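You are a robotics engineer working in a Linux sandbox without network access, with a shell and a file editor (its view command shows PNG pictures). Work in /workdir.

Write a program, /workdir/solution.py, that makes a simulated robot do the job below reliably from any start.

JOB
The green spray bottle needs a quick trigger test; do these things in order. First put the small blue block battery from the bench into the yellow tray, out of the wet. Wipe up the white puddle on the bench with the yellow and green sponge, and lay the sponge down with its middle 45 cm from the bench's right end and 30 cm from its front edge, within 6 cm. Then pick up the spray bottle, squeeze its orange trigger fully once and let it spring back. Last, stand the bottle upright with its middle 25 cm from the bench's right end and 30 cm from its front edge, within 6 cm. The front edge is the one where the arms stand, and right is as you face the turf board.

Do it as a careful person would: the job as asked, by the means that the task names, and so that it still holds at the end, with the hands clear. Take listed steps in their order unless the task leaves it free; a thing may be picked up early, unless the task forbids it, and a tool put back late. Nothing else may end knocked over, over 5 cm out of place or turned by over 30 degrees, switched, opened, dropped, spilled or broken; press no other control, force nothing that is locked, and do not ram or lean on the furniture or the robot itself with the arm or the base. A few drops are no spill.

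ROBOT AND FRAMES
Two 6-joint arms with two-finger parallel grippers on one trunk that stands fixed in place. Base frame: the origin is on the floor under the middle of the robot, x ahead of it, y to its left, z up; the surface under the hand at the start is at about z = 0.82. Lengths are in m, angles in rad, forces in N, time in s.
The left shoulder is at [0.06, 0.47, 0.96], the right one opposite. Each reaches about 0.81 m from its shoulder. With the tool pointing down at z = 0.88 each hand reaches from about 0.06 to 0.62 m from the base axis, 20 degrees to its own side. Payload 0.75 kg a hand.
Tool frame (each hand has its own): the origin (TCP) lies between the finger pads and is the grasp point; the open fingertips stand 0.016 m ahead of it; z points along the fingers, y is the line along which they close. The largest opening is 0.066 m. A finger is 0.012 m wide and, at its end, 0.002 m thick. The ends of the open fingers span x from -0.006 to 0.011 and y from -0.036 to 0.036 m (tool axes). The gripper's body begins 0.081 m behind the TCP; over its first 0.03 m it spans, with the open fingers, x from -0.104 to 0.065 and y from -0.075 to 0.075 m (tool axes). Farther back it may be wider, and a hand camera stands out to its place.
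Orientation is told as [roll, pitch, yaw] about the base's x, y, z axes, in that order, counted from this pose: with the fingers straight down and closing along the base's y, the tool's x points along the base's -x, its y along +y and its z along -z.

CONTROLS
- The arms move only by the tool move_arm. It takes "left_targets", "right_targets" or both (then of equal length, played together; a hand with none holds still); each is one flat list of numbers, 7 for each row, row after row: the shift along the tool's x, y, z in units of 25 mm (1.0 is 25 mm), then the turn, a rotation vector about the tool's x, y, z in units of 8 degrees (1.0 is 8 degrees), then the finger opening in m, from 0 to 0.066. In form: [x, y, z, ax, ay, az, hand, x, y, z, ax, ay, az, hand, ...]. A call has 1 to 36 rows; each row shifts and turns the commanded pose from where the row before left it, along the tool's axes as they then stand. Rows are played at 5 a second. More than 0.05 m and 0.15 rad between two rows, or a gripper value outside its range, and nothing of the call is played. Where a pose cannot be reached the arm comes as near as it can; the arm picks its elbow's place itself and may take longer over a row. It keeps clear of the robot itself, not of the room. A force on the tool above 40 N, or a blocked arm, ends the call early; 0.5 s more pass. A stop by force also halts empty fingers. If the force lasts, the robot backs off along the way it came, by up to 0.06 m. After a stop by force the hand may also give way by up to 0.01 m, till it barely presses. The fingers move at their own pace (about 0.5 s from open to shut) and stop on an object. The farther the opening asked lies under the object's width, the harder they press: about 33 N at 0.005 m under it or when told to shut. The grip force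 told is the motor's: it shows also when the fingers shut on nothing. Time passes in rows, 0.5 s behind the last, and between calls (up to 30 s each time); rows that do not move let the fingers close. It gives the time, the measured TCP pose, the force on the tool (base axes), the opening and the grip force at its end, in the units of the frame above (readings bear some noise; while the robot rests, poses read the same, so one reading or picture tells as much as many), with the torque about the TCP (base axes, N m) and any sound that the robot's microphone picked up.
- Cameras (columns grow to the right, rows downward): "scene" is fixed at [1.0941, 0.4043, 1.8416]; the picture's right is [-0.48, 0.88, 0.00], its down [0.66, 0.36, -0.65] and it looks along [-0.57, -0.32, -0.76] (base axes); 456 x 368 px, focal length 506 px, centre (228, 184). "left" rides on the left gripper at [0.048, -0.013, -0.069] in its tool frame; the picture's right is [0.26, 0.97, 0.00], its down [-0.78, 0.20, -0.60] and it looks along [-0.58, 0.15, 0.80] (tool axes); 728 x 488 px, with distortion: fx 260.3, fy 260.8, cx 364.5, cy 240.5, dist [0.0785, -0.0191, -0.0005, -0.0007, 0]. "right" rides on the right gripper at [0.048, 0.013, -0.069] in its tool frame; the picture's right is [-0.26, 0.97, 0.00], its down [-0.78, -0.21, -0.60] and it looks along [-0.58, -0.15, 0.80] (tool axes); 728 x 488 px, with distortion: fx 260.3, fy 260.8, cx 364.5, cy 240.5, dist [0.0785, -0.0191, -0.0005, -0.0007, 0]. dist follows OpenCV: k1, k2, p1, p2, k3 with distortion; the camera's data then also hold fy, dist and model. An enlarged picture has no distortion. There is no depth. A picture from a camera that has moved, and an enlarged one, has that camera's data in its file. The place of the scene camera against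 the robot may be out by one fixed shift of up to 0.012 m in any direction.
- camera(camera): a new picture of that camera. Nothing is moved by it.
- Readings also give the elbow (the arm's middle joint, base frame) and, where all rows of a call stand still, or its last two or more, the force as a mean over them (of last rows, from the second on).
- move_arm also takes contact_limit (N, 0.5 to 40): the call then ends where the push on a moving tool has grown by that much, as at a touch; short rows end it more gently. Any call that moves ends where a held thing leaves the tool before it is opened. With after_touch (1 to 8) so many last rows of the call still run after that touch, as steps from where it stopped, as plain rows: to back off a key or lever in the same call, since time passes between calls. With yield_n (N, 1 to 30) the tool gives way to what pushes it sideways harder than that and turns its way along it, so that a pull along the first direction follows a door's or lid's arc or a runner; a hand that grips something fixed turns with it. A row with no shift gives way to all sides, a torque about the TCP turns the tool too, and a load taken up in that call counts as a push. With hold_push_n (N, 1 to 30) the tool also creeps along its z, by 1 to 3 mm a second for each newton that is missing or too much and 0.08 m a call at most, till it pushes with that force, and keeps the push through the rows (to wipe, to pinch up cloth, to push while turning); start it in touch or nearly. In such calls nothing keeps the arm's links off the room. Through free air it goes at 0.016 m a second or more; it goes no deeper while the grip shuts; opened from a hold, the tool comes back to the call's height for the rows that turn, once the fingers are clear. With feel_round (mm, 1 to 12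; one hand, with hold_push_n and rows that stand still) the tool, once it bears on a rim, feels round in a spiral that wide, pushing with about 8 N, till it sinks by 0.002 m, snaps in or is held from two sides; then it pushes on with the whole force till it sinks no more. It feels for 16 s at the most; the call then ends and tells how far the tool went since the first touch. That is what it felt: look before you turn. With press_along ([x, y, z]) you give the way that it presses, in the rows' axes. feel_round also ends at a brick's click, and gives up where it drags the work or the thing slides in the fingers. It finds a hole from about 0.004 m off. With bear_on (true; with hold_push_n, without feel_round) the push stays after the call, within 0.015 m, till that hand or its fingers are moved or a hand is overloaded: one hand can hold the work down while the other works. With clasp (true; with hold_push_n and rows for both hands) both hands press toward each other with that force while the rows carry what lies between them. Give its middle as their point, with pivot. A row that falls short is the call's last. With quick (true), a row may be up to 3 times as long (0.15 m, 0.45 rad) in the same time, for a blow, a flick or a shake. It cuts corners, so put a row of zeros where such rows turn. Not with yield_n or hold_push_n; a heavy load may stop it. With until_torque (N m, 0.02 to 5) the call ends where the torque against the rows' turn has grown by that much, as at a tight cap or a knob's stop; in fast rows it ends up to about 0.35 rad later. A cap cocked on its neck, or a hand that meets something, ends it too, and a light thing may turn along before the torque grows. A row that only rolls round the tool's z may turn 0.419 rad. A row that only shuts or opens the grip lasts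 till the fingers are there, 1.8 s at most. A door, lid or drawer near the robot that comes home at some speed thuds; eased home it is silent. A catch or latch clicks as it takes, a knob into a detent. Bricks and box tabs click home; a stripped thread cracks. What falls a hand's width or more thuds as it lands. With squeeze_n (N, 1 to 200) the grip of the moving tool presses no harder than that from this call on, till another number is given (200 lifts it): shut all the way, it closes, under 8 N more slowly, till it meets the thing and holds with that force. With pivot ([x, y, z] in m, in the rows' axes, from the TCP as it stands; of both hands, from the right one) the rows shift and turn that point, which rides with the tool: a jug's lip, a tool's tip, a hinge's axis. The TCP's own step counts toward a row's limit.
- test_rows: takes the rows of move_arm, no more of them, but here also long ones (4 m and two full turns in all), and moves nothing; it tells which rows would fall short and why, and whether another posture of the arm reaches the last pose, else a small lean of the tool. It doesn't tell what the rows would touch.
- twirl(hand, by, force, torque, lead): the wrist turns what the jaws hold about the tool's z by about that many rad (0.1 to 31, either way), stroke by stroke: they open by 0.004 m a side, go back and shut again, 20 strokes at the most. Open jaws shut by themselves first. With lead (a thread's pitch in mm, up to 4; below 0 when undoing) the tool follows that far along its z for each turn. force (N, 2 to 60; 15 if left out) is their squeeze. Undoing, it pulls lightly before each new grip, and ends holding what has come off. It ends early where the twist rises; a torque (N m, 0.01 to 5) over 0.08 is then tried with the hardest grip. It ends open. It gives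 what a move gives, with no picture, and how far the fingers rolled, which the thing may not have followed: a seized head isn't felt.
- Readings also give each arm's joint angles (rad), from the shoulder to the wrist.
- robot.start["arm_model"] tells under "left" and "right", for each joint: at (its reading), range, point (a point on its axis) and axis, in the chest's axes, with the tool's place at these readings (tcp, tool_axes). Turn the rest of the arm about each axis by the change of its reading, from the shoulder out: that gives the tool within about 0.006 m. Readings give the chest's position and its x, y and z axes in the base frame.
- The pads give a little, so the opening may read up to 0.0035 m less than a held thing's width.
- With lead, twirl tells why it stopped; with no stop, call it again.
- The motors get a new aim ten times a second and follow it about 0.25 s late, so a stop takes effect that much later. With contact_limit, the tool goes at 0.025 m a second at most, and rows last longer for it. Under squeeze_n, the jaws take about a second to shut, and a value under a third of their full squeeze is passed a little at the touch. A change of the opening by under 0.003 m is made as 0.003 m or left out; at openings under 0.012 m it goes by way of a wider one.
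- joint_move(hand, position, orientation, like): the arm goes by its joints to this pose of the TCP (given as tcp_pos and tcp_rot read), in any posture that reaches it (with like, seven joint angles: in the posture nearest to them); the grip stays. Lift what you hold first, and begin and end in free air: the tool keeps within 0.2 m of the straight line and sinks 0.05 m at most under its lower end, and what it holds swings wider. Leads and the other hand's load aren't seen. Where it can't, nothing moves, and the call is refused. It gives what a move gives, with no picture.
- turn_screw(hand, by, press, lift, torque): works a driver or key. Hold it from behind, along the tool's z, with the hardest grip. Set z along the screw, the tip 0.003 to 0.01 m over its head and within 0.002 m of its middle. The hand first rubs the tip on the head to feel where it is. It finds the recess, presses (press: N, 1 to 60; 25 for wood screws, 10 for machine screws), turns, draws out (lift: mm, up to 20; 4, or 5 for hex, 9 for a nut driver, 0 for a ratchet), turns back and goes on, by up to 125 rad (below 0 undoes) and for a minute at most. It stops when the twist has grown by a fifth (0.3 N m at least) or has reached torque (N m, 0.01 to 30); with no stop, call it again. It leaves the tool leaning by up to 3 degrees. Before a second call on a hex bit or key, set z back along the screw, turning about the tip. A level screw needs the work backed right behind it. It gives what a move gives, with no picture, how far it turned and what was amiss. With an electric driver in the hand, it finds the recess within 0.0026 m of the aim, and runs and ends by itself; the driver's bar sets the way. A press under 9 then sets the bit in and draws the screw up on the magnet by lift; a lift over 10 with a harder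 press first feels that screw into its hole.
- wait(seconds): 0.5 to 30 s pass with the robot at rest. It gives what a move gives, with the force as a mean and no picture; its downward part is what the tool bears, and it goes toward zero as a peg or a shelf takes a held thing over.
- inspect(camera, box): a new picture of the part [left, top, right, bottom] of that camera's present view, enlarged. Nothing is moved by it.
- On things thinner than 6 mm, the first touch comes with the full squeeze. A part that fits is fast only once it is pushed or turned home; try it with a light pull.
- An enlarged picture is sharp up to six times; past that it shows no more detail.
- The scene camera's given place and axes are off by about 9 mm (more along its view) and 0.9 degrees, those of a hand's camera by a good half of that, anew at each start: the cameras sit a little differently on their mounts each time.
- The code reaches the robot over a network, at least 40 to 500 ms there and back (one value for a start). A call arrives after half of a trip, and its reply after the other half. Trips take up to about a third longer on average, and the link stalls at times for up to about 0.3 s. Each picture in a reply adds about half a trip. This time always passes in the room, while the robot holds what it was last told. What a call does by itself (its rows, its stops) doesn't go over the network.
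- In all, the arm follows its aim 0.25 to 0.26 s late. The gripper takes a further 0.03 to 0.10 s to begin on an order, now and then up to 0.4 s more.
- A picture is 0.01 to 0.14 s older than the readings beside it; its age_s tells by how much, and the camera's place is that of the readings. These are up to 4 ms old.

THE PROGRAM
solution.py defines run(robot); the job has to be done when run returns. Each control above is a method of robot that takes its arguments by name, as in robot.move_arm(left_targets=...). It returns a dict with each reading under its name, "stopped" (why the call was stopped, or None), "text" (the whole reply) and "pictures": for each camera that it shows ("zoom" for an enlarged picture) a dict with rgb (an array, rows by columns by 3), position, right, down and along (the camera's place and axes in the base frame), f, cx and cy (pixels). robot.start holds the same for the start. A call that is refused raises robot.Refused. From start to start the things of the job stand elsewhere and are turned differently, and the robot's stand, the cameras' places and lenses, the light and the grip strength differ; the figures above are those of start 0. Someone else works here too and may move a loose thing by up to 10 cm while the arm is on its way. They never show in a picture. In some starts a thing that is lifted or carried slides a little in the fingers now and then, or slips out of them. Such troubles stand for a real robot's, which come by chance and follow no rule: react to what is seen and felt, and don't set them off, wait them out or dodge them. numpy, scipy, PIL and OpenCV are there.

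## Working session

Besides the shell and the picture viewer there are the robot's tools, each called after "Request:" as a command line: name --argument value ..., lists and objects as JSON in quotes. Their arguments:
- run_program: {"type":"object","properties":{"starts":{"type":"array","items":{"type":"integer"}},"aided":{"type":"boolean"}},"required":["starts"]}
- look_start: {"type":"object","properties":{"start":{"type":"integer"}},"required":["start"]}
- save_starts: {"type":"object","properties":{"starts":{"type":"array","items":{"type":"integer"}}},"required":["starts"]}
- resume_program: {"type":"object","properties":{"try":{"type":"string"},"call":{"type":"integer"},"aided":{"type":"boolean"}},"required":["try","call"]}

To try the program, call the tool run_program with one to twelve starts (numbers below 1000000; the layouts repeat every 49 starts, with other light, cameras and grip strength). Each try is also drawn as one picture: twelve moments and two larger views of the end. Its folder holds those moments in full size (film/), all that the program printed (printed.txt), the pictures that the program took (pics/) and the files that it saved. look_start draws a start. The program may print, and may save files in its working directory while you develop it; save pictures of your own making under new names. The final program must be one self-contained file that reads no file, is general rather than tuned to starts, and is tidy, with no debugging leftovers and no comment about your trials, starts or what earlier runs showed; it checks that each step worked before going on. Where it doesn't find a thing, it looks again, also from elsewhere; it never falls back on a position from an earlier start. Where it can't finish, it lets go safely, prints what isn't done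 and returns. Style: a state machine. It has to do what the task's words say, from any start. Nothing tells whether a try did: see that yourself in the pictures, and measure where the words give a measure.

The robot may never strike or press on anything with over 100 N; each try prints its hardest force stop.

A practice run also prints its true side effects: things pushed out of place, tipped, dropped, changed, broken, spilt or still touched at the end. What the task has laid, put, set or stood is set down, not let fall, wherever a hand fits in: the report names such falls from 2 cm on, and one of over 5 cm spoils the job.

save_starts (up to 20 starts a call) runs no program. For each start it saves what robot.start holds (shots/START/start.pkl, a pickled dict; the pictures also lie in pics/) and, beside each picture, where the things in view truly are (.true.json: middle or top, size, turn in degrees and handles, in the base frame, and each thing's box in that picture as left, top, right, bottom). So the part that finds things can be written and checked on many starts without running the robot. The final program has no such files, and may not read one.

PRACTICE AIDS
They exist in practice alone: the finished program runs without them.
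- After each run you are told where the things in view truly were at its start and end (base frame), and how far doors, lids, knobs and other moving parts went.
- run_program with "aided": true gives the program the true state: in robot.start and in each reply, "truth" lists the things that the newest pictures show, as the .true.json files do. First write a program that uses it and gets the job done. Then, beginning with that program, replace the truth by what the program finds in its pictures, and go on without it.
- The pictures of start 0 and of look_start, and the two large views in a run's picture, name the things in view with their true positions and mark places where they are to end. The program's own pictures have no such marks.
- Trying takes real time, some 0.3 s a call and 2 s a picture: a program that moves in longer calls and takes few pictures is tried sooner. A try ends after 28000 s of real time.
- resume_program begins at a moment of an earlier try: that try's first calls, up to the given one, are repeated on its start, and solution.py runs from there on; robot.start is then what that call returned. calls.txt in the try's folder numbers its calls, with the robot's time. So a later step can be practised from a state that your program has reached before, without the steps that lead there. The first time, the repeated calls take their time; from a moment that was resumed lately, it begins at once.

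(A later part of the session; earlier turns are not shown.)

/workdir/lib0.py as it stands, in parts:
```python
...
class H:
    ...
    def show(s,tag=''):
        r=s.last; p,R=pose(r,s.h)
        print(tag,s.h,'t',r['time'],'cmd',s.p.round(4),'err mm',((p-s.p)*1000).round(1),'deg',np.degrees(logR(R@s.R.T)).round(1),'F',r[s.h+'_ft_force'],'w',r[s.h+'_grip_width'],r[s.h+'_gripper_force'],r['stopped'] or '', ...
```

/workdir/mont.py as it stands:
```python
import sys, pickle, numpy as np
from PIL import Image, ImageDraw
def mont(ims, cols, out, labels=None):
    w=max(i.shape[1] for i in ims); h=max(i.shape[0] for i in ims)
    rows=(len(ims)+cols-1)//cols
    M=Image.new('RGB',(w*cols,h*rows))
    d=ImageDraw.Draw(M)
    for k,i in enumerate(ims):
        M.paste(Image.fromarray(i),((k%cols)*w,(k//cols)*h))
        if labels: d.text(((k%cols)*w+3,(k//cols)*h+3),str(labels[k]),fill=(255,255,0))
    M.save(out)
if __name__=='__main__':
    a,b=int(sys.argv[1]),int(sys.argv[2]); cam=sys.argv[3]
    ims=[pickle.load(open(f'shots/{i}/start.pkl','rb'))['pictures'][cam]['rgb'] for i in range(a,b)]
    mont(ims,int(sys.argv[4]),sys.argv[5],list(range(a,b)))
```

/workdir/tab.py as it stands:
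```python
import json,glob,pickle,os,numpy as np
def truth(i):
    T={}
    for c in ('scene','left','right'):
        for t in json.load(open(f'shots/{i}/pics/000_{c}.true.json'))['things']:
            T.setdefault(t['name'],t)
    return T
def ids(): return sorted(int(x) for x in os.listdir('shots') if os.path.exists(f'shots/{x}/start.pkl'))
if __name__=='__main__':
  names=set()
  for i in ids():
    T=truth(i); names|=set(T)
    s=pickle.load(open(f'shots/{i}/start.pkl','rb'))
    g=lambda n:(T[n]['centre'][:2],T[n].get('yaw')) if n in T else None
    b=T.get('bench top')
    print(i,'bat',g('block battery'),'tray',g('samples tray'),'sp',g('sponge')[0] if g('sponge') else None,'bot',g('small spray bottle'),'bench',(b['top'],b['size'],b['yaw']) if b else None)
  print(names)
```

View /workdir/v/z.png

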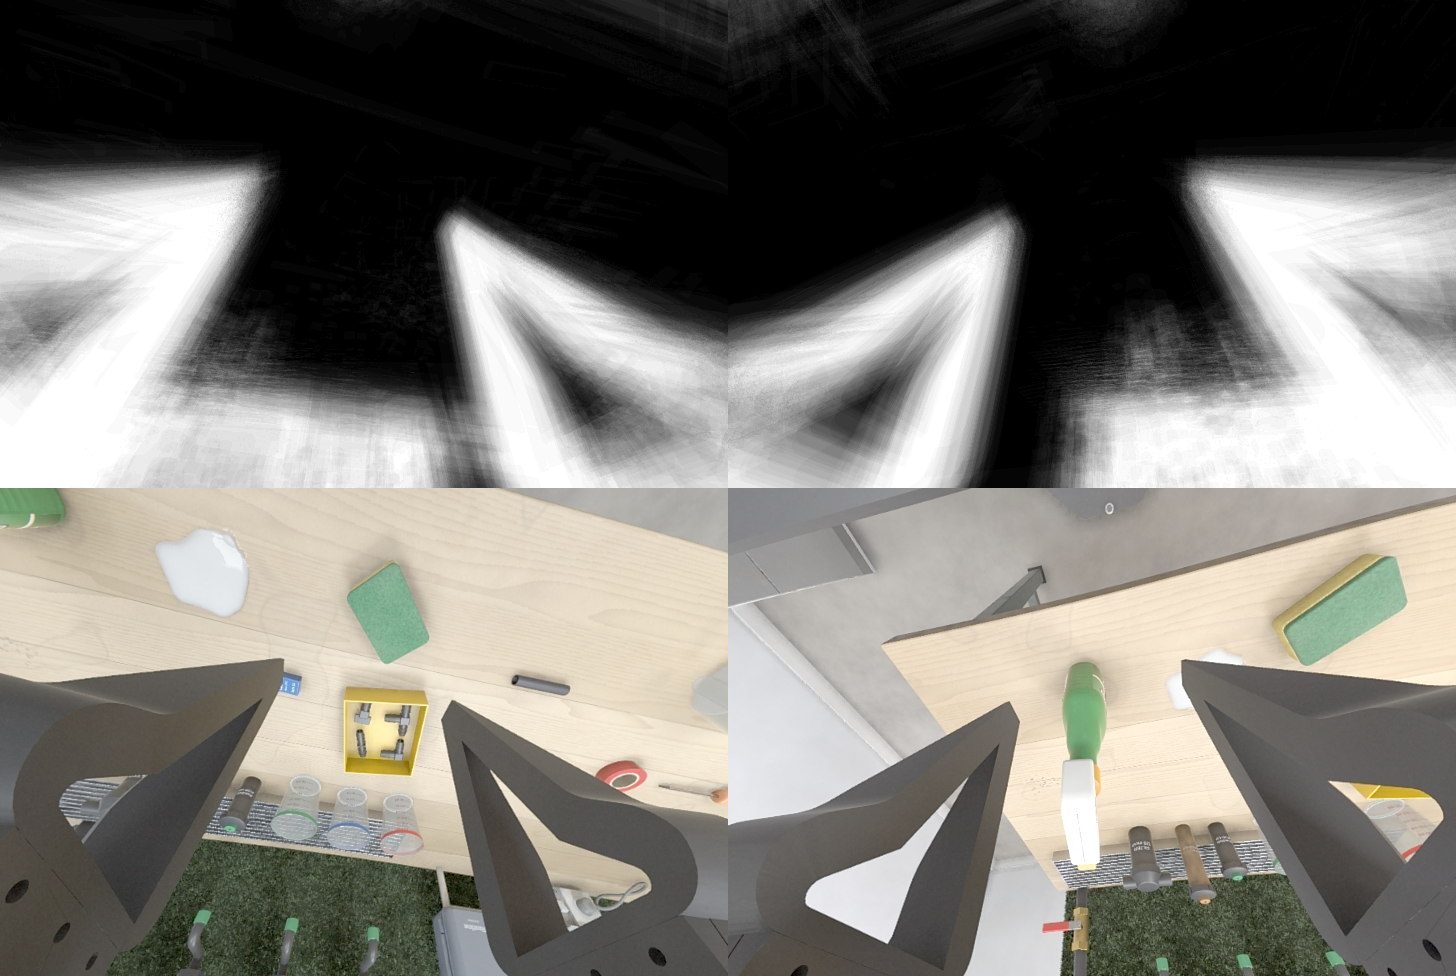

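```bash
cd /workdir; cat > t5.py <<'E'
from mont import *
from tab import *
import cv2
# pooled colour scatter relative to the wood, inside the true boxes
names=['block battery','samples tray','sponge','small spray bottle',None]
acc={n:[] for n in names}
for i in ids():
    s=pickle.load(open(f'shots/{i}/start.pkl','rb'))
    for c in ('left','right'):
        im=cv2.GaussianBlur(s['pictures'][c]['rgb'].astype('f4'),(0,0),0.8)
        r,g,b=im[...,0],im[...,1],im[...,2]
        m=(r>90)&(r>g)&(g>b*1.08)&(b>.5*r)&(g>.75*r)
        w=np.median(im[m],0)
        n=im/w*np.array([205,178,140.])
        for t in json.load(open(f'shots/{i}/pics/000_{c}.true.json'))['things']:
            if t['name'] in acc:
                l,tp,rr,bt=t['box']; q=n[tp:bt,l:rr].reshape(-1,3)
                if len(q): acc[t['name']].append(q[np.random.randint(len(q),size=1500)])
        q=n[:200].reshape(-1,3); acc[None].append(q[np.random.randint(len(q),size=1500)])
ims=[]
for row in (0,1):
  for n in names:
    q=np.concatenate(acc[n]); q=q[q.max(1)>55]
    u=np.log((q[:,0]+8)/(q[:,1]+8)); v=np.log((q[:,2]+8)/(q[:,1]+8)); l=q.max(1)
    I=np.zeros((360,360,3),'u1')
    X=np.clip(180+u*150,0,359).astype(int) if row==0 else np.clip(l*1.2,0,359).astype(int); Y=np.clip(110-v*130,0,359).astype(int)
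    I[Y,X]=np.clip(q,0,255)
    for k in np.arange(-1.75,1,.25):
        y=int(110-k*130)
        if 0<=y<360: I[y,::4]=255; cv2.putText(I,f'{k}',(0,y),0,.35,(255,255,255))
        x=int(180+k*150)
        if row==0 and 0<=x<360: I[::4,x]=255 if k else (255,0,0)
    if row: I[::4,::60]=255
    ims.append(I)
mont(ims,5,'v/z.png',[str(n) for n in names]*2)
E
python3 t5.py
```

```text
Traceback (most recent call last):
  File "/workdir/t5.py", line 17, in <module>
    l,tp,rr,bt=t['box']; q=n[tp:bt,l:rr].reshape(-1,3)
               ~^^^^^^^
KeyError: 'box'
```

View /workdir/v/z.png

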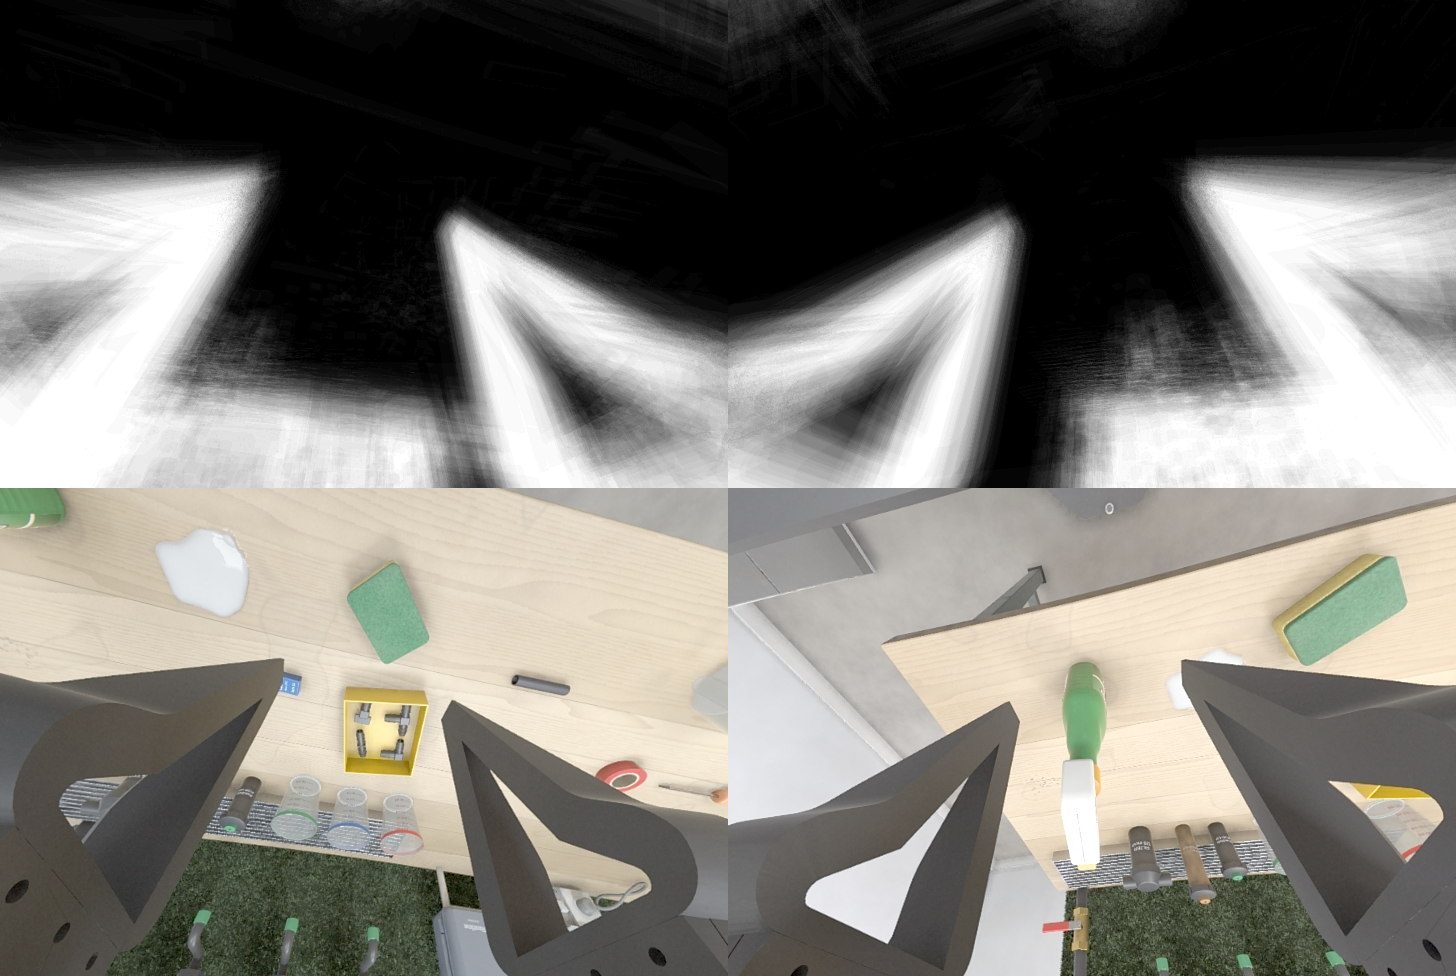

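```bash
cd /workdir; sed -i "s/if t\['name'\] in acc:/if t['name'] in acc and 'box' in t:/" t5.py; rm v/z.png; python3 t5.py
```

```text
(no output)
```

View /workdir/v/z.png

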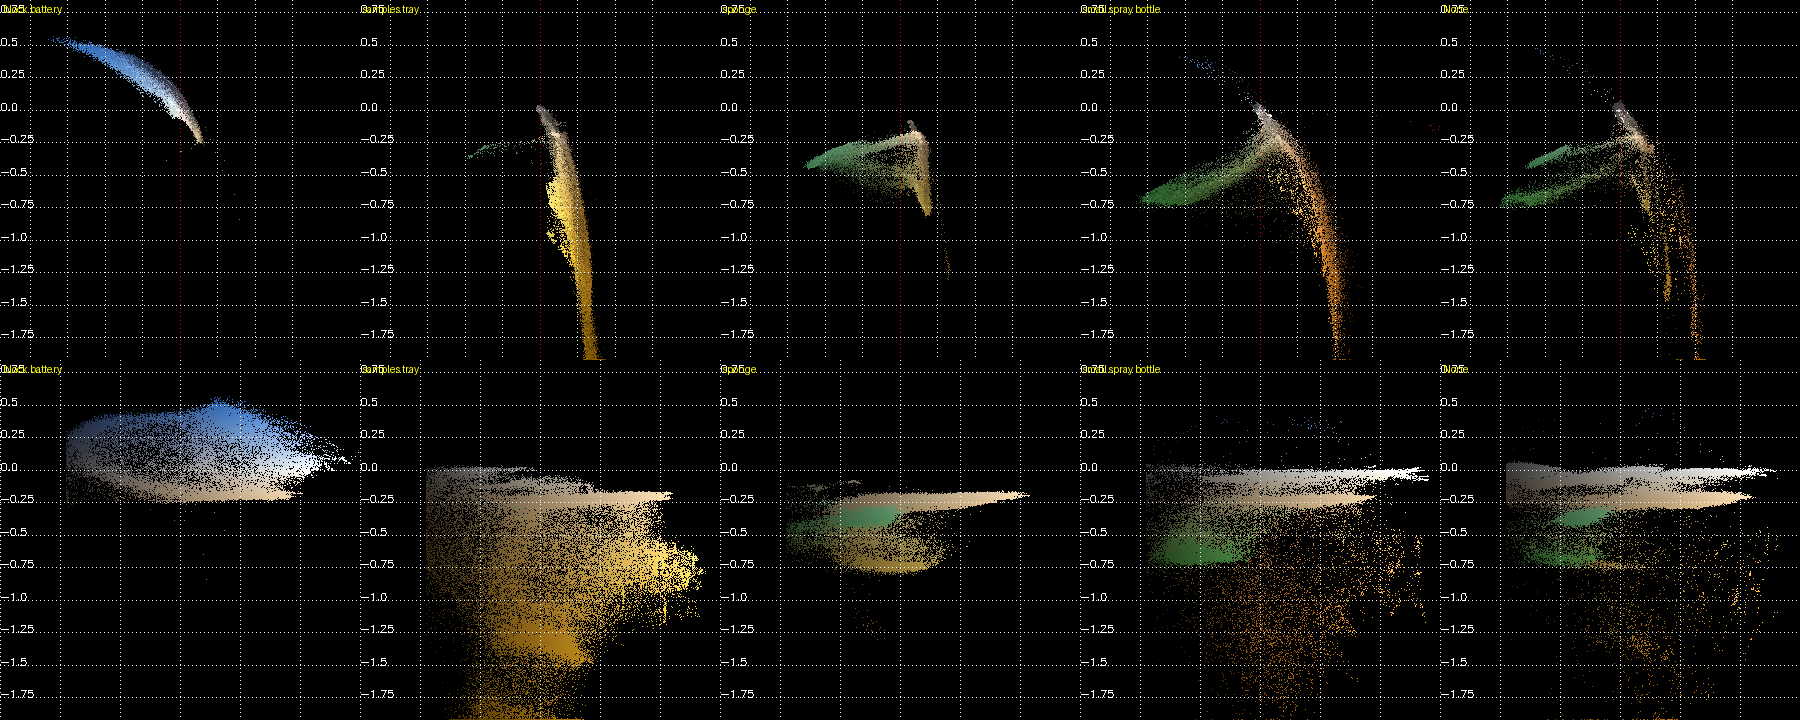

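```bash
cd /workdir; mkdir -p src; cat > src/10_geometry.py <<'E'
import cv2
import numpy as np
from scipy.spatial.transform import Rotation

BENCH_Z = 0.82
UP = np.array([0.0, 0.0, 1.0])
TOOL_DOWN = np.diag([-1.0, 1.0, -1.0])
OPEN = 0.066


# ---------------------------------------------------------------- geometry

def turn(vector):
    """Rotation matrix of a rotation vector."""
    return cv2.Rodrigues(np.asarray(vector, float).reshape(3, 1))[0]


def turn_z(angle):
    return turn([0.0, 0.0, angle])


def turn_vector(matrix):
    return Rotation.from_matrix(matrix).as_rotvec()


def wrap(angle, period=2 * np.pi):
    return (angle + period / 2) % period - period / 2


def heading(angle):
    return np.array([np.cos(angle), np.sin(angle), 0.0])


def tool_axes(azimuth, lean):
    """Fingers down, their tips swung out toward azimuth by lean; the jaws close across."""
    return turn_z(azimuth) @ turn([0.0, -lean, 0.0]) @ TOOL_DOWN


class Pose:
    """A place p and axes R."""

    def __init__(self, p, R):
        self.p, self.R = np.array(p, float), np.array(R, float)

    @staticmethod
    def on_bench(x, y, yaw):
        return Pose([x, y, BENCH_Z], turn_z(yaw))

    def __mul__(self, other):
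        return Pose(self.p + self.R @ other.p, self.R @ other.R)

    def __call__(self, points):
        return np.asarray(points) @ self.R.T + self.p

    def inverse(self):
        return Pose(-self.R.T @ self.p, self.R.T)

    def shifted(self, shift):
        return Pose(self.p + shift, self.R)

    def backed(self, distance):
        """This pose drawn back along its own z."""
        return self.shifted(-distance * self.R[:, 2])

    def toward(self, other, share):
        return Pose(self.p + share * (other.p - self.p),
                    self.R @ turn(share * turn_vector(self.R.T @ other.R)))

    def angle_to(self, other):
        return float(np.linalg.norm(turn_vector(self.R.T @ other.R)))

    @property
    def yaw(self):
        return float(np.arctan2(self.R[1, 0], self.R[0, 0]))


def box(x, y, z):
    return np.array([[a, b, c] for a in x for b in y for c in z], float)


def rounded(length, width, radius, heights, steps=5):
    """Corners of a rectangle with round corners at each of the heights."""
    angles = np.linspace(0, np.pi / 2, steps)
    quarter = [(length / 2 - radius * (1 - np.cos(a)), width / 2 - radius * (1 - np.sin(a))) for a in angles]
    return np.array([[sx * x, sy * y, z] for x, y in quarter for sx in (1, -1) for sy in (1, -1) for z in heights])


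def oval(length, width, heights, power=2.0, steps=20):
    angles = np.linspace(0, 2 * np.pi, steps, endpoint=False)
    c, s = np.cos(angles), np.sin(angles)
    x = length / 2 * np.sign(c) * np.abs(c) ** (2 / power)
    y = width / 2 * np.sign(s) * np.abs(s) ** (2 / power)
    return np.array([[a, b, z] for a, b in zip(x, y) for z in heights])


def slab(profile, width):
    """An (x, z) outline drawn out along y."""
    return np.array([[x, y, z] for x, z in profile for y in (-width / 2, width / 2)])
E
cat > src/20_shapes.py <<'E'


# ---------------------------------------------------------------- shapes
# A shape is a list of convex parts (colour, corners). Its origin is on the bench under its middle.

BATTERY = [('print', box((-0.023, 0.023), (-0.013, 0.013), (0.0, 0.017)))]
TRAY = [('yellow', box((-0.075, 0.075), (-0.06, 0.06), (0.0, 0.04)))]
SPONGE = [('yellow', rounded(0.09, 0.06, 0.008, (0.0, 0.025))),
          ('green', rounded(0.09, 0.06, 0.008, (0.026, 0.0315)))]
# The bottle's x runs from its neck toward the nozzle.
BOTTLE = [('green', np.vstack([oval(0.080, 0.052, (0.003, 0.075), 2.6), oval(0.074, 0.049, (0.095,), 2.4),
                               oval(0.028, 0.028, (0.142,))])),
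          ('green', oval(0.027, 0.027, (0.14, 0.163))),
          ('orange', oval(0.033, 0.033, (0.163, 0.181))),
          ('orange', oval(0.021, 0.021, (0.181, 0.193))),
          ('orange', slab([(0.043, 0.202), (0.033, 0.200), (0.040, 0.177), (0.047, 0.177)], 0.011)),
          ('orange', slab([(0.047, 0.177), (0.040, 0.177), (0.039, 0.152), (0.044, 0.152)], 0.011)),
          ('white', slab([(0.044, 0.225), (-0.023, 0.223), (-0.031, 0.217), (-0.035, 0.205), (-0.018, 0.192),
                          (0.012, 0.194), (0.044, 0.203)], 0.022)),
          ('white', slab([(-0.035, 0.205), (-0.041, 0.185), (-0.036, 0.180), (-0.018, 0.192)], 0.022)),
          ('orange', box((0.045, 0.059), (-0.007, 0.007), (0.207, 0.221)))]

BLADE = np.array([[-0.006, 0.001, 0.016], [0.006, 0.001, 0.016], [-0.006, 0.003, 0.016], [0.006, 0.003, 0.016],
                  [-0.022, 0.006, -0.035], [0.022, 0.006, -0.035], [-0.015, 0.024, -0.035], [0.015, 0.024, -0.035]])
FINGER_ROOT = np.vstack([BLADE[4:], box((-0.028, 0.028), (0.007, 0.03), (-0.05, -0.06)),
                         box((-0.02, 0.02), (0.008, 0.03), (-0.078,))])


def fingers(opening):
    """The two fingers as a shape in the tool's frame."""
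    return [('dark', (part + [0, opening / 2, 0]) * [1, side, 1]) for side in (1, -1) for part in (BLADE, FINGER_ROOT)]
E
cat > src/30_vision.py <<'E'


# ---------------------------------------------------------------- pictures

WOOD_RGB = np.array([205.0, 178.0, 140.0], np.float32)


def ramp(value, zero, one):
    return np.clip((value - zero) / (one - zero), 0.0, 1.0)


class View:
    """One picture without distortion, as maps that tell how well each pixel fits each colour."""

    def __init__(self, picture, wood=None):
        rgb = np.ascontiguousarray(picture['rgb'])
        self.height, self.width = rgb.shape[:2]
        self.focal = np.array([picture['f'], picture.get('fy', picture['f'])], float)
        self.centre = np.array([picture['cx'], picture['cy']], float) - 0.5
        self.seen = np.ones(rgb.shape[:2], np.uint8)
        if picture.get('dist') is not None:
            K = np.array([[self.focal[0], 0, self.centre[0]], [0, self.focal[1], self.centre[1]], [0, 0, 1]])
            maps = cv2.initUndistortRectifyMap(K, np.array(picture['dist'], float), None, K,
                                               (self.width, self.height), cv2.CV_32FC1)
            rgb = cv2.remap(rgb, *maps, cv2.INTER_LINEAR, borderMode=cv2.BORDER_REPLICATE)
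            self.seen = cv2.remap(self.seen, *maps, cv2.INTER_NEAREST)
        axes = np.column_stack([picture['right'], picture['down'], picture['along']])
        self.camera = Pose(picture['position'], Rotation.from_matrix(axes).as_matrix())
        self.rgb = cv2.GaussianBlur(rgb.astype(np.float32), (0, 0), 0.7)
        self.wood = self._wood_colour(wood)
        self.colour = self._colour_maps()

    def _wood_colour(self, known):
        """The bench's colour in this picture, which sets the white balance."""
        sample = self.rgb[::4, ::4].reshape(-1, 3)
        r, g, b = sample.T
        if known is None:
            like = (r > 80) & (g > 0.75 * r) & (g < 1.03 * r) & (b > 0.62 * g) & (b < 0.93 * g) & (r < 252)
        else:
            tint = np.log((sample + 1) / known)
            like = (np.ptp(tint, axis=1) < 0.1) & (np.abs(tint[:, 1]) < 0.6) & (r < 252)
        if like.mean() < 0.04:
            return WOOD_RGB if known is None else known
        return np.median(sample[like], axis=0)

    def _colour_maps(self):
        balanced = self.rgb * (WOOD_RGB / self.wood)
        r, g, b = cv2.split(balanced + 8)
        red, blue, light = np.log(r / g), np.log(b / g), balanced.max(axis=2) / WOOD_RGB[0]
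        glare = ramp(self.rgb.min(axis=2), 235, 250)
        lit = ramp(light, 0.08, 0.16)
        warm = ramp(blue, -0.36, -0.56) * ramp(red, -0.15, 0.0) * lit
        grey = np.maximum(ramp(blue, -0.17, -0.08) * ramp(red, -0.22, -0.1), glare)
        dark = ramp(light, 0.55, 0.25)
        return {'green': ramp(red, -0.03, -0.3) * ramp(blue, -0.03, -0.15) * lit,
                'yellow': warm,
                'orange': warm * ramp(red + 0.1 * blue, 0.0, 0.12),
                'white': grey * ramp(light, 0.35, 0.6),
                'blue': ramp(blue, 0.06, 0.2) * ramp(red, -0.05, -0.2) * lit,
                'print': np.maximum(ramp(blue, -0.17, -0.06), glare),
                'dark': dark,
                'wood': (1 - ramp(np.abs(blue + 0.24), 0.07, 0.13)) * (1 - ramp(np.abs(red - 0.14), 0.06, 0.12))
                * ramp(light, 0.3, 0.45)}

    def pixels(self, points):
        """Where points given in the camera's frame show."""
        return points[..., :2] / np.maximum(points[..., 2:], 0.004) * self.focal + self.centre

    def project(self, points):
        return self.pixels(self.camera.inverse()(points))

    def on_level(self, pixels, z):
        """The points at height z that show at these pixels."""
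        flat = (np.asarray(pixels, float) - self.centre) / self.focal
        rays = np.concatenate([flat, np.ones_like(flat[..., :1])], axis=-1) @ self.camera.R.T
        return self.camera.p + rays * ((z - self.camera.p[2]) / np.minimum(rays[..., 2:], -0.02))

    def outlines(self, shape, relative):
        """(colour, corners, pixels) of each part's outline, the farthest part first."""
        found = []
        for colour, corners in shape:
            points = relative(corners)
            if points[:, 2].max() > 0.01:
                pixels = np.clip(self.pixels(points), -8000, 8000)
                hull = cv2.convexHull(pixels.astype(np.float32), returnPoints=False)[:, 0]
                found.append((-np.linalg.norm(points.mean(axis=0)), colour, corners[hull], pixels[hull]))
        return [part[1:] for part in sorted(found, key=lambda part: part[0])]

    def cover(self, shape, relative, grow=0):
        """Mask of the pixels that a shape covers."""
        mask = np.zeros((self.height, self.width), np.uint8)
        for _, _, pixels in self.outlines(shape, relative):
            fill(mask, pixels, 1)
        return cv2.dilate(mask, np.ones((2 * grow + 1,) * 2, np.uint8)) if grow else mask

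    def hide(self, shape, relative, grow):
        self.seen = self.seen & (1 - self.cover(shape, relative, grow))


def fill(image, pixels, value):
    cv2.fillConvexPoly(image, np.round(pixels * 8).astype(np.int32), value, shift=3)


def sample(image, pixels, nearest=False):
    grid = np.ascontiguousarray(np.atleast_3d(pixels).reshape(len(pixels), -1, 2), np.float32)
    values = cv2.remap(image, grid, None, cv2.INTER_NEAREST if nearest else cv2.INTER_LINEAR)
    return values.reshape(pixels.shape[:-1])


def outline_points(view, shape, relative):
    """Points along the edges at which a shape's colour ends: (colour, points, pixels, outward normals)."""
    parts = view.outlines(shape, relative)
    number = {colour: k + 1 for k, colour in enumerate(dict.fromkeys(colour for colour, _ in shape))}
    labels = np.zeros((view.height, view.width), np.uint8)
    for colour, _, pixels in parts:
        fill(labels, pixels, number[colour])
    for colour, corners, pixels in parts:
        sides = np.roll(pixels, -1, axis=0) - pixels
        lengths = np.linalg.norm(sides, axis=1) + 1e-9
        ends = np.cumsum(lengths)
        along = np.arange(1.0, ends[-1], max(3.0, ends[-1] / 400))
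        if not len(along):
            continue
        side = np.searchsorted(ends, along)
        share = 1 - (ends[side] - along) / lengths[side]
        points = corners[side] + share[:, None] * (np.roll(corners, -1, axis=0) - corners)[side]
        normals = sides[side][:, ::-1] * [1, -1] / lengths[side, None]
        at = view.pixels(relative(points))
        keep = ((sample(labels, at - 1.5 * normals, True) == number[colour])
                & (sample(labels, at + 2.5 * normals, True) != number[colour])
                & (sample(view.seen, at + 3 * normals, True) > 0) & (sample(view.seen, at - 3 * normals, True) > 0))
        if keep.any():
            yield colour, points[keep], at[keep], normals[keep]


def match_edges(view, shape, relative, reach):
    """Seeks each outline point's edge in the picture within reach pixels: points, normals, targets, found."""
    steps = np.arange(-reach - 3, reach + 4)
    matches = []
    for colour, points, at, normals in outline_points(view, shape, relative):
        line = at[:, None] + steps[None, :, None] * normals[:, None]
        profile, seen = sample(view.colour[colour], line), sample(view.seen, line, True)
        n = len(steps) - 6
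        drop = sum(profile[:, k:k + n] - profile[:, 6 - k:6 - k + n] for k in range(3)) / 3
        drop = drop * seen[:, :n] * seen[:, 6:]
        best = np.argmax(drop * (1 - 0.3 * np.abs(steps[3:-3]) / reach), axis=1)
        rows = np.arange(len(best))
        window = profile[rows[:, None], best[:, None] + np.arange(7)]
        falls = np.maximum(-np.diff(window, axis=1), 0) ** 2 + 1e-9
        offset = steps[3:-3][best] + falls @ np.arange(-2.5, 3) / falls.sum(axis=1)
        matches.append((points, normals, at + offset[:, None] * normals, drop[rows, best] > 0.3))
    if not matches:
        return np.zeros((0, 3)), np.zeros((0, 2)), np.zeros((0, 2)), np.zeros(0, bool)
    return tuple(np.concatenate(column) for column in zip(*matches))


def fit_edges(view, shape, place, spread, reaches, values=None):
    """Fits the numbers from which place() makes the shape's pose in the camera's frame.

    The numbers are expected within spread of zero. Returns them, the share of the visible outline
    that lies on edges in the picture, and how many outline points do so.
    """
    spread = np.array(spread, float)
    values = np.zeros(len(spread)) if values is None else np.array(values, float)
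    for reach in reaches:
        points, normals, targets, found = match_edges(view, shape, place(values), reach)
        if found.sum() < 8:
            return values, 0.0, 0
        points, normals, targets = points[found], normals[found], targets[found]

        def misses(trial):
            return ((view.pixels(place(trial)(points)) - targets) * normals).sum(axis=1)

        slopes = np.column_stack([misses(values + 1e-5 * unit) for unit in np.eye(len(values))])
        miss = misses(values)
        slopes = (slopes - miss[:, None]) / 1e-5
        step = np.zeros(len(values))
        for width in (0.6 * reach, 0.4 * reach, 0.25 * reach, 0.25 * reach):
            weights = 0.15 / (1 + ((miss + slopes @ step) / max(width, 1.0)) ** 2) ** 2 / max(1.0, reach / 4) ** 2
            normal = slopes.T @ (slopes * weights[:, None]) + np.diag(spread ** -2)
            step = -np.linalg.solve(normal, slopes.T @ (weights * miss) + values / spread ** 2)
        values = values + step
    points, normals, targets, found = match_edges(view, shape, place(values), 4)
    good = found & (np.abs(((view.pixels(place(values)(points)) - targets) * normals).sum(axis=1)) < 2.5)
    return values, float(good.sum() / max(len(good), 1)), int(good.sum())
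E
cat > build.sh <<'E'
#!/bin/sh
cd /workdir; cat src/*.py > sol.py
E
chmod +x build.sh; ./build.sh
cat > dev.py <<'E'
import pickle, json, os, sys, time, numpy as np, cv2
import sol
from sol import *
from mont import mont
from tab import truth, ids
np.set_printoptions(precision=4,suppress=True,linewidth=170)
def start(i): return pickle.load(open(f'shots/{i}/start.pkl','rb'))
def tcp(r,h): return Pose(r[h+'_tcp_pos'],Rotation.from_euler('xyz',r[h+'_tcp_rot']).as_matrix()@TOOL_DOWN)
def draw(im,view,shape,rel,col=(255,0,255),k=1):
    for _,_,at,_ in outline_points(view,shape,rel):
        for u,v in at:
            x,y=int(round((u+.5)*k-.5)),int(round((v+.5)*k-.5))
            if 0<=y<im.shape[0] and 0<=x<im.shape[1]: im[y:y+(1 if k<2 else 2),x:x+(1 if k<2 else 2)]=col
def img(view,k=1,gamma=1):
    im=(255*(np.clip(view.rgb,0,255)/255)**gamma).astype('u1')
    return cv2.resize(im,None,fx=k,fy=k,interpolation=cv2.INTER_CUBIC) if k!=1 else im
E
cat > t6.py <<'E'
from dev import *
from scipy.optimize import least_squares
D=[]
for i in ids():
    s=start(i)
    for h in ('left','right'):
        v=View(s['pictures'][h]); v.colour={'dark':v.colour['dark']}; v.rgb=None if i not in (9,21) else v.rgb
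        mount=tcp(s,h).inverse()*v.camera
        v.seen[330:]=0
        D.append([i,h,v,mount,np.zeros(6)])
print(np.mean([d[3].p for d in D if d[1]=='left'],0),np.mean([d[3].R for d in D if d[1]=='left'],0))
def place(m): return lambda x: Pose(m.p+x[:3],turn(x[3:])@m.R).inverse()
def blade(q):
    xa,xb,zt,xi,yi,xo,yo=q
    return np.array([[xa,.001,zt],[xb,.001,zt],[xa,.003,zt],[xb,.003,zt],[-xi,yi,-.035],[xo+.004,yi,-.035],[-xi+.006,yo,-.035],[xo,yo,-.035]])
def shape(q): return [('dark',(blade(q)+[0,.033,0])*[1,s,1]) for s in (1,-1)]
q=np.array([-.006,.006,.016,.022,.006,.015,.024])
for it in range(7):
    obs=[]
    for d in D:
        d[4],sc,n=fit_edges(d[2],shape(q),place(d[3]),[.004]*3+[.008]*3,(30,20,12,6,4) if it<3 else (8,4),d[4]); obs.append(sc)
    # shape step: take out the mean mount error, then fit the shape to the edges found
    X=np.array([d[4] for d in D])
    E=[]
    for d in D:
        pts,nr,tg,f=match_edges(d[2],shape(q),place(d[3])(d[4]),10 if it<3 else 4)
        f&=pts[:,2]>-.03
        m=np.median([e[4] for e in D if e[1]==d[1]],0)
        E.append((d,tg[f][::2],pts[f][::2,1]>0,d[4]-m))
    def res(q):
        out=[]
        for d,tg,side,x in E:
            rel=place(d[3])(x)
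            for sh,mk in zip(shape(q),(side,~side)):
                P=d[2].pixels(rel(sh[1])); P=P[cv2.convexHull(P.astype('f4'),returnPoints=False)[:,0]]
                S=np.roll(P,-1,0)-P; N=S[:,::-1]*[1,-1]/np.linalg.norm(S,axis=1)[:,None]
                out.append(((tg[mk][:,None]-P)*N).sum(2).max(1))
        return np.concatenate(out+[(q-[-.006,.006,.016,.022,.006,.015,.024])*300])
    r=least_squares(res,q,loss='soft_l1',x_scale=1e-3,diff_step=1e-3,max_nfev=10); q=r.x
    for d,_,_,x in E: d[4]=x
    print(it,q,np.median(np.abs(r.fun)).round(2),np.median(obs).round(2),np.min(obs).round(2),'mean L',np.median(X[::2],0),'R',np.median(X[1::2],0))
print('sd',X.std(0))
ims=[]
for d in D:
    if d[2].rgb is not None:
        im=img(d[2],2,.6); d[2].seen[:]=1; draw(im,d[2],shape(q),place(d[3])(d[4]),k=2); ims.append(im[200:700,250:1200])
mont(ims,2,'v/z.png')
E
time python3 t6.py
```

```text
[ 0.0479 -0.0127 -0.0697] [[ 0.2561 -0.7757 -0.5769]
 [ 0.9667  0.2057  0.1526]
 [ 0.0003 -0.5967  0.8025]]
0 [-0.0033  0.0061  0.0189  0.0266  0.0079  0.0168  0.028 ] 0.82 0.72 0.42 mean L [-0.0022  0.0001 -0.0022  0.0004  0.0086 -0.0017] R [-0.0015 -0.0003 -0.0032  0.0012  0.0108 -0.0009]
1 [-0.0032  0.0058  0.0192  0.0289  0.0088  0.016   0.0297] 0.62 0.86 0.67 mean L [-0.0002 -0.0005  0.0005 -0.0016  0.0004 -0.0046] R [ 0.0004 -0.0002 -0.0003  0.0041  0.0009  0.0006]
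2 [-0.0031  0.0058  0.0194  0.0292  0.0089  0.0157  0.0309] 0.8 0.88 0.68 mean L [-0.0004 -0.0005  0.0001 -0.0018 -0.0006 -0.0039] R [ 0.0003 -0.0001 -0.0003  0.0043 -0.0001  0.0004]
3 [-0.0031  0.0058  0.0195  0.0297  0.0092  0.0155  0.0314] 0.74 0.9 0.69 mean L [-0.0003 -0.0005  0.0003 -0.0022  0.0003 -0.0035] R [ 0.0003 -0.0001 -0.0003  0.0045  0.0012 -0.0004]
4 [-0.003   0.0057  0.0196  0.0302  0.0094  0.0154  0.0317] 0.73 0.9 0.69 mean L [-0.0003 -0.0005  0.0004 -0.0025 -0.0003 -0.0035] R [ 0.0003 -0.0001 -0.0002  0.0047  0.001  -0.0005]
5 [-0.003   0.0057  0.0196  0.0305  0.0095  0.0153  0.0319] 0.7 0.9 0.7 mean L [-0.0003 -0.0005  0.0003 -0.0029 -0.0001 -0.0034] R [ 0.0003 -0.0001 -0.0002  0.0047  0.0009 -0.0007]
6 [-0.003   0.0057  0.0196  0.0305  0.0095  0.0153  0.0319] 0.7 0.9 0.7 mean L [-0.0003 -0.0005  0.0004 -0.0028 -0.0003 -0.0033] R [ 0.0003 -0.0001 -0.0003  0.0047  0.0007 -0.0008]
sd [0.0047 0.0032 0.0053 0.0048 0.0042 0.0048]
real	0m18.429s
user	0m16.722s
sys	0m1.225s
```

View /workdir/v/z.png

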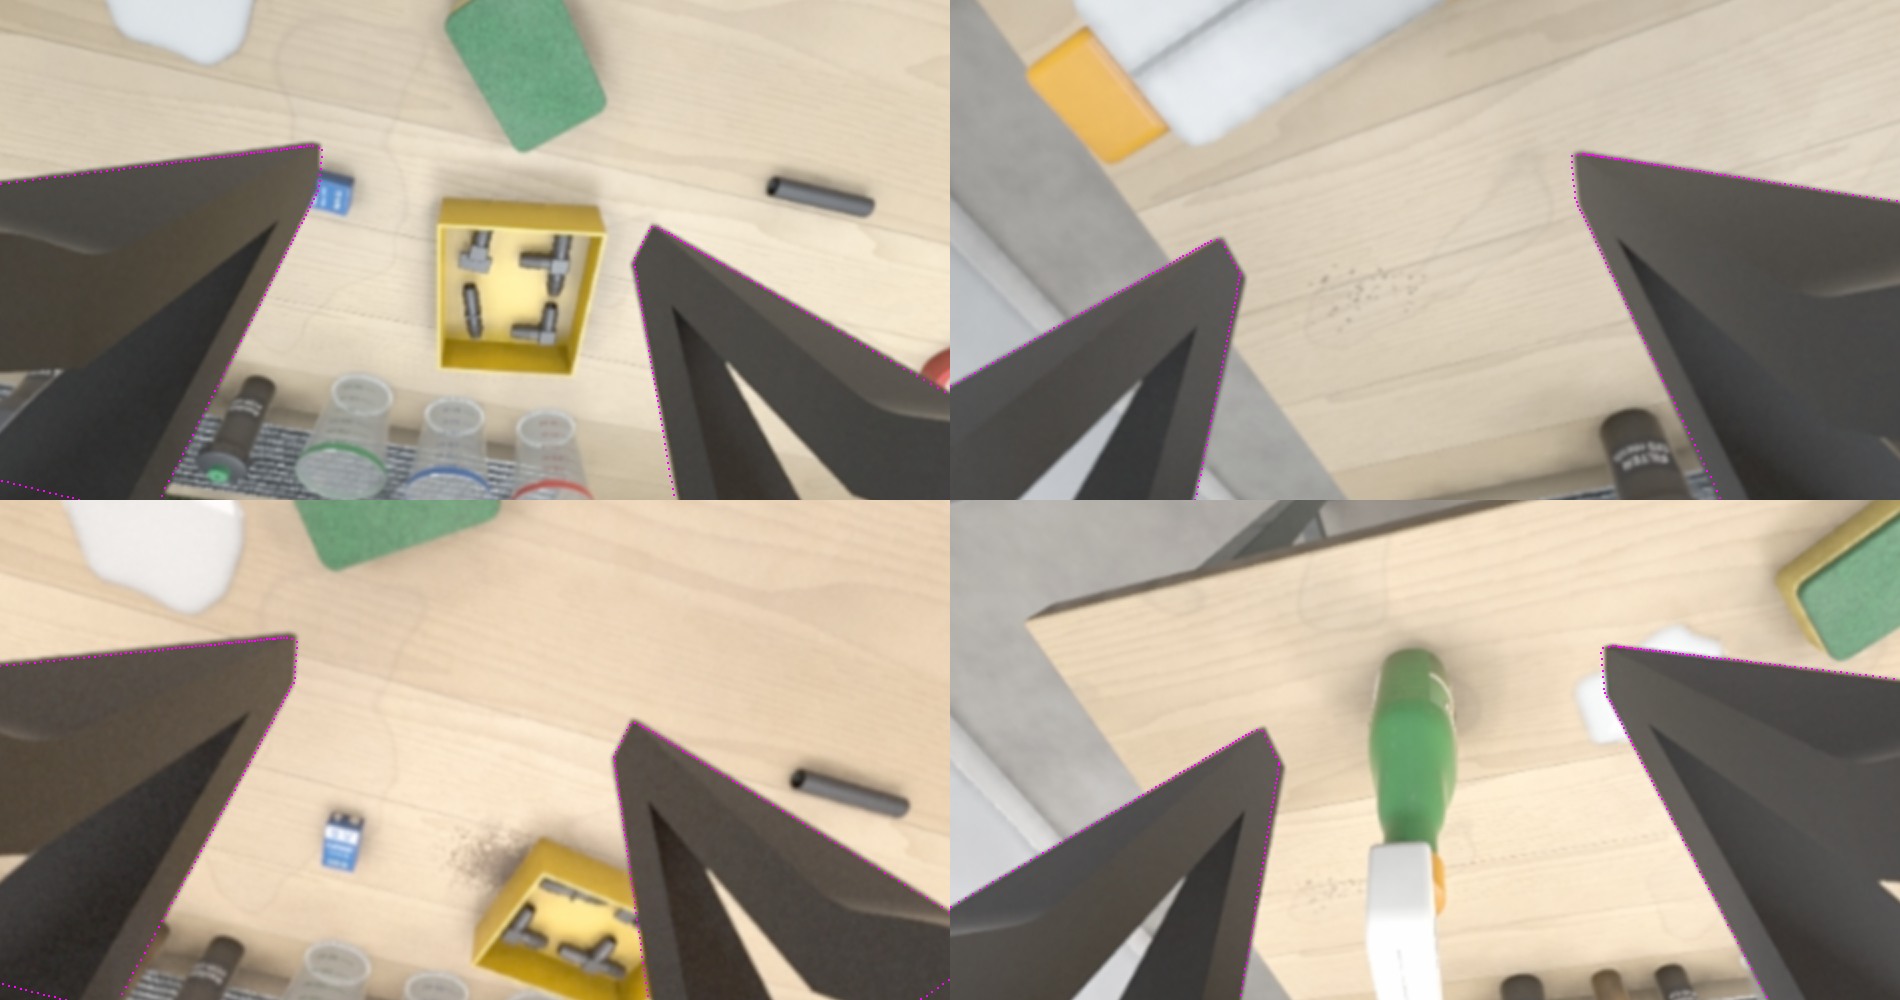

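```bash
cd /workdir; sed -i 's/\[xa,.001,zt\],\[xb,.001,zt\],\[xa,.003,zt\],\[xb,.003,zt\]/[xa,.000,zt],[xb,.000,zt],[xa,.002,zt],[xb,.002,zt]/; s/^q=np.array(.*/q=np.array([-0.0016,0.007,0.017,0.03,0.009,0.016,0.031])/' t6.py; python3 t6.py | tail -3; python3 - <<'E'
import re
s=open('/workdir/src/30_vision.py').read()
s+='''

def overlap(view, shape, relative):
    """How well the picture has a shape's colours where the shape would show, and how much of it is in view."""
    parts = view.outlines(shape, relative)
    labels = np.zeros((view.height, view.width), np.uint8)
    for k, (_, _, pixels) in enumerate(parts):
        fill(labels, pixels, k + 1)
    shown = labels * view.seen
    if shown.sum() == 0:
        return 0.0, 0.0
    area = max(np.count_nonzero(labels), max(cv2.contourArea(pixels.astype(np.float32)) for _, _, pixels in parts))
    agree = sum(view.colour[colour][shown == k + 1].sum() for k, (colour, _, _) in enumerate(parts))
    return float(agree / np.count_nonzero(shown)), float(np.count_nonzero(shown) / area)


def search(view, shape, x, y, radius, yaws, keep=2):
    """The poses on the bench within radius of (x, y) at which a shape covers its colours best."""
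    corners = np.vstack([points for _, points in shape])
    level = BENCH_Z + 0.7 * corners[:, 2].max()
    anchor = view.camera.inverse()([x, y, level])
    if anchor[2] < 0.03:
        return []
    middle = view.pixels(anchor)
    placed = [view.outlines(shape, view.camera.inverse() * Pose.on_bench(x, y, yaw)) for yaw in yaws]
    pixels = np.vstack([part[2] for parts in placed for part in parts])
    low, high = np.maximum(pixels.min(axis=0), middle - 500), np.minimum(pixels.max(axis=0), middle + 500)
    scale = min(1.0, 70 / (high - low).max())
    margin = np.ceil(radius * view.focal[0] / anchor[2] * scale)
    size = np.ceil((high - low) * scale).astype(int) + 1
    crop = np.array([[scale, 0, margin - low[0] * scale], [0, scale, margin - low[1] * scale]])
    votes = {colour: cv2.warpAffine((2 * view.colour[colour] - 1) * view.seen * (3 if colour == 'orange' else 1),
                                    crop, tuple(size + 2 * int(margin)))
             for colour in dict(shape)}
    found = []
    for yaw, parts in zip(yaws, placed):
        labels = np.zeros(size[::-1], np.uint8)
        for colour, _, outline in parts:
            fill(labels, (outline - low) * scale, list(votes).index(colour) + 1)
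        score = sum(cv2.matchTemplate(vote, (labels == k + 1).astype(np.float32), cv2.TM_CCORR)
                    for k, vote in enumerate(votes.values()))
        _, best, _, at = cv2.minMaxLoc(score)
        spot = view.on_level(middle + (np.array(at) - margin) / scale, level)
        found.append((best, Pose.on_bench(spot[0], spot[1], yaw)))
    found.sort(key=lambda item: -item[0])
    chosen = []
    for best, pose in found:
        if best > 0 and len(chosen) < keep and all(abs(wrap(pose.yaw - other.yaw)) > 0.6 for other in chosen):
            chosen.append(pose)
    return chosen
'''
open('/workdir/src/30_vision.py','w').write(s)
E
```

```text
5 [-0.0003  0.0066  0.0187  0.0355  0.0117  0.0148  0.0347] 1.08 0.86 0.61 mean L [-0.0002 -0.0002 -0.0002 -0.0029 -0.0013 -0.002 ] R [ 0.0006 -0.0001 -0.0006  0.0045 -0.0009 -0.0017]
6 [-0.0001  0.0064  0.0191  0.0358  0.0118  0.0149  0.0342] 0.89 0.87 0.61 mean L [-0.0002 -0.0002  0.0004 -0.0033 -0.002  -0.0016] R [ 0.0006 -0.0002 -0.0004  0.0046 -0.0016 -0.0021]
sd [0.0047 0.0032 0.0048 0.0047 0.0047 0.0047]
```

```bash
cd /workdir; python3 - <<'E'
s=open('/workdir/src/20_shapes.py').read()
a=s.index('BLADE ='); b=s.index('FINGER_ROOT')
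s=s[:a]+'''BLADE = np.array([[-0.003, 0.001, 0.0196], [0.0057, 0.001, 0.0196], [-0.003, 0.003, 0.0196], [0.0057, 0.003, 0.0196],
                  [-0.0305, 0.0095, -0.035], [0.0193, 0.0095, -0.035],
                  [-0.0245, 0.0319, -0.035], [0.0153, 0.0319, -0.035]])
'''+s[b:]
open('/workdir/src/20_shapes.py','w').write(s)
E
./build.sh
cat >> dev.py <<'E'
def true_poses(T):
    P={}
    for n,k in (('block battery','battery'),('samples tray','tray'),('sponge','sponge'),('small spray bottle','bottle')):
        if n not in T: continue
        t=T[n]; x,y=t['centre'][:2]
        if k=='sponge':
            c=np.array(t['corners'])[:,:2]; e=[c[1]-c[0]+c[2]-c[3],c[2]-c[1]+c[3]-c[0]]; e=max(e,key=np.linalg.norm); yaw=np.arctan2(e[1],e[0])
        else: yaw=np.radians(t['yaw']+{'battery':90,'tray':0,'bottle':180}[k])
        if k=='bottle': x,y=np.array([x,y])-0.0095*heading(yaw)[:2]
        P[k]=Pose.on_bench(x,y,yaw)
    return P
SH={'battery':BATTERY,'tray':TRAY,'sponge':SPONGE,'bottle':BOTTLE}
def calib(v,tool,opening=OPEN):
    m=tool.inverse()*v.camera
    pl=lambda x: Pose(m.p+x[:3],turn(x[3:])@m.R).inverse()
    sh=fingers(opening)[::2]
    x,sc,n=fit_edges(v,sh,pl,[.005]*3+[.006]*3,(30,20,12,6,4,4))
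    return pl(x).inverse(),sc
def true_tool(v,tool,mount,P,opening=OPEN,x0=None):
    """arm error from the true things"""
    v.hide(fingers(opening),mount.inverse(),3)
    shape=[(c,P[k](pts)) for k in P for c,pts in SH[k]]
    pl=lambda x:(Pose(tool.p+x[:3],turn(x[3:])@tool.R)*mount).inverse()
    x,sc,n=fit_edges(v,shape,pl,[.008]*3+[.06]*3,(35,30,25,20,12,8,6,4,4),x0)
    return x,sc,n,shape,pl(x)
E
cat > t7.py <<'E'
from dev import *
ims=[];X={'left':[],'right':[]}
for i in ids():
    s=start(i); P=true_poses(truth(i))
    for h in ('left','right'):
        v=View(s['pictures'][h]); tool=tcp(s,h); m,sc0=calib(v,tool)
        x,sc,n,shape,rel=true_tool(v,tool,m,P)
        if sc>.6 and n>120: X[h].append([i,*x[:3]*1000,*np.degrees(x[3:]),sc,n])
        if i in (0,4,15):
            im=img(v); draw(im,v,shape,rel); ims.append(im)
for h in X:
    A=np.array(X[h]); print(h,len(A)); print(A[:12].round(1)); print('mean',A[:,1:7].mean(0).round(1),'sd',A[:,1:7].std(0).round(1))
mont(ims,2,'v/z.png')
E
time python3 t7.py
```

```text
left 42
[[  0.   -7.5  -3.3 -14.5  -0.2   0.5   0.6   0.8 250. ]
 [  2.   -4.   -3.1  -9.2  -0.   -3.   -1.6   1.  235. ]
 [  3.   -6.8   1.8  -6.1  -1.3  -1.7   0.1   1.  202. ]
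 [  4.  -12.   -2.7  -5.2  -4.4   0.8   2.5   1.  243. ]
 [  5.   -5.9   7.   -2.6  -2.5   0.1  -0.2   0.9 242. ]
 [  6.   -1.2   7.2  -1.7  -0.2   1.   -2.    1.  245. ]
 [  7.   -2.5   8.1  -5.8  -0.2  -1.   -0.1   0.9 198. ]
 [  8.   -0.5  -0.7  -9.6   3.4   0.2  -4.1   0.9 251. ]
 [  9.   -5.2   0.   -3.5  -2.9  -3.   -2.1   1.  247. ]
 [ 10.    0.1   6.9  -2.4  -0.5   2.5  -1.3   1.  131. ]
 [ 11.   -2.6   0.2  -5.3  -4.2   5.1   1.1   0.9 276. ]
 [ 12.   -0.8  -7.2  -8.9   3.9  -3.2   1.    0.8 197. ]]
mean [-3.7  1.  -5.4 -0.3 -1.2 -0.9] sd [4.  4.9 4.3 2.1 2.4 2.2]
right 43
[[  0.   -9.6   1.8  -0.3   2.3   1.3  -1.4   0.7 211. ]
 [  2.    2.7  -3.6   1.7  -0.5   3.5   2.7   0.6 242. ]
 [  3.   -7.   -2.8   7.1   0.8   1.3  -3.4   0.8 170. ]
 [  4.   -8.6  10.1   4.    0.8  -1.7   1.1   0.8 272. ]
 [  5.    1.6   1.6   2.   -3.3  -2.3   2.4   0.9 273. ]
 [  6.   -0.3  -0.2   1.1   0.3  -0.5  -0.1   0.7 220. ]
 [  7.   -1.5  -2.7   4.2  -1.2   2.   -3.5   0.8 311. ]
 [  8.   -6.6   8.9   4.3   3.4  -0.    0.4   0.7 401. ]
 [  9.   -0.3  -6.9  -1.    1.2   2.7  -5.8   0.8 263. ]
 [ 11.   -1.    0.8  -5.5  -0.   -1.6  -0.3   0.8 208. ]
 [ 12.   -7.4   3.2   5.3   3.1   1.6  -1.    0.8 361. ]
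 [ 13.   -3.   -1.7   5.2  -1.2   0.7  -1.3   0.8 271. ]]
mean [-2.9  1.   2.4 -0.   0.2 -0.6] sd [3.9 5.4 3.3 2.  2.1 2.3]
real	0m7.725s
user	0m7.697s
sys	0m0.280s
```

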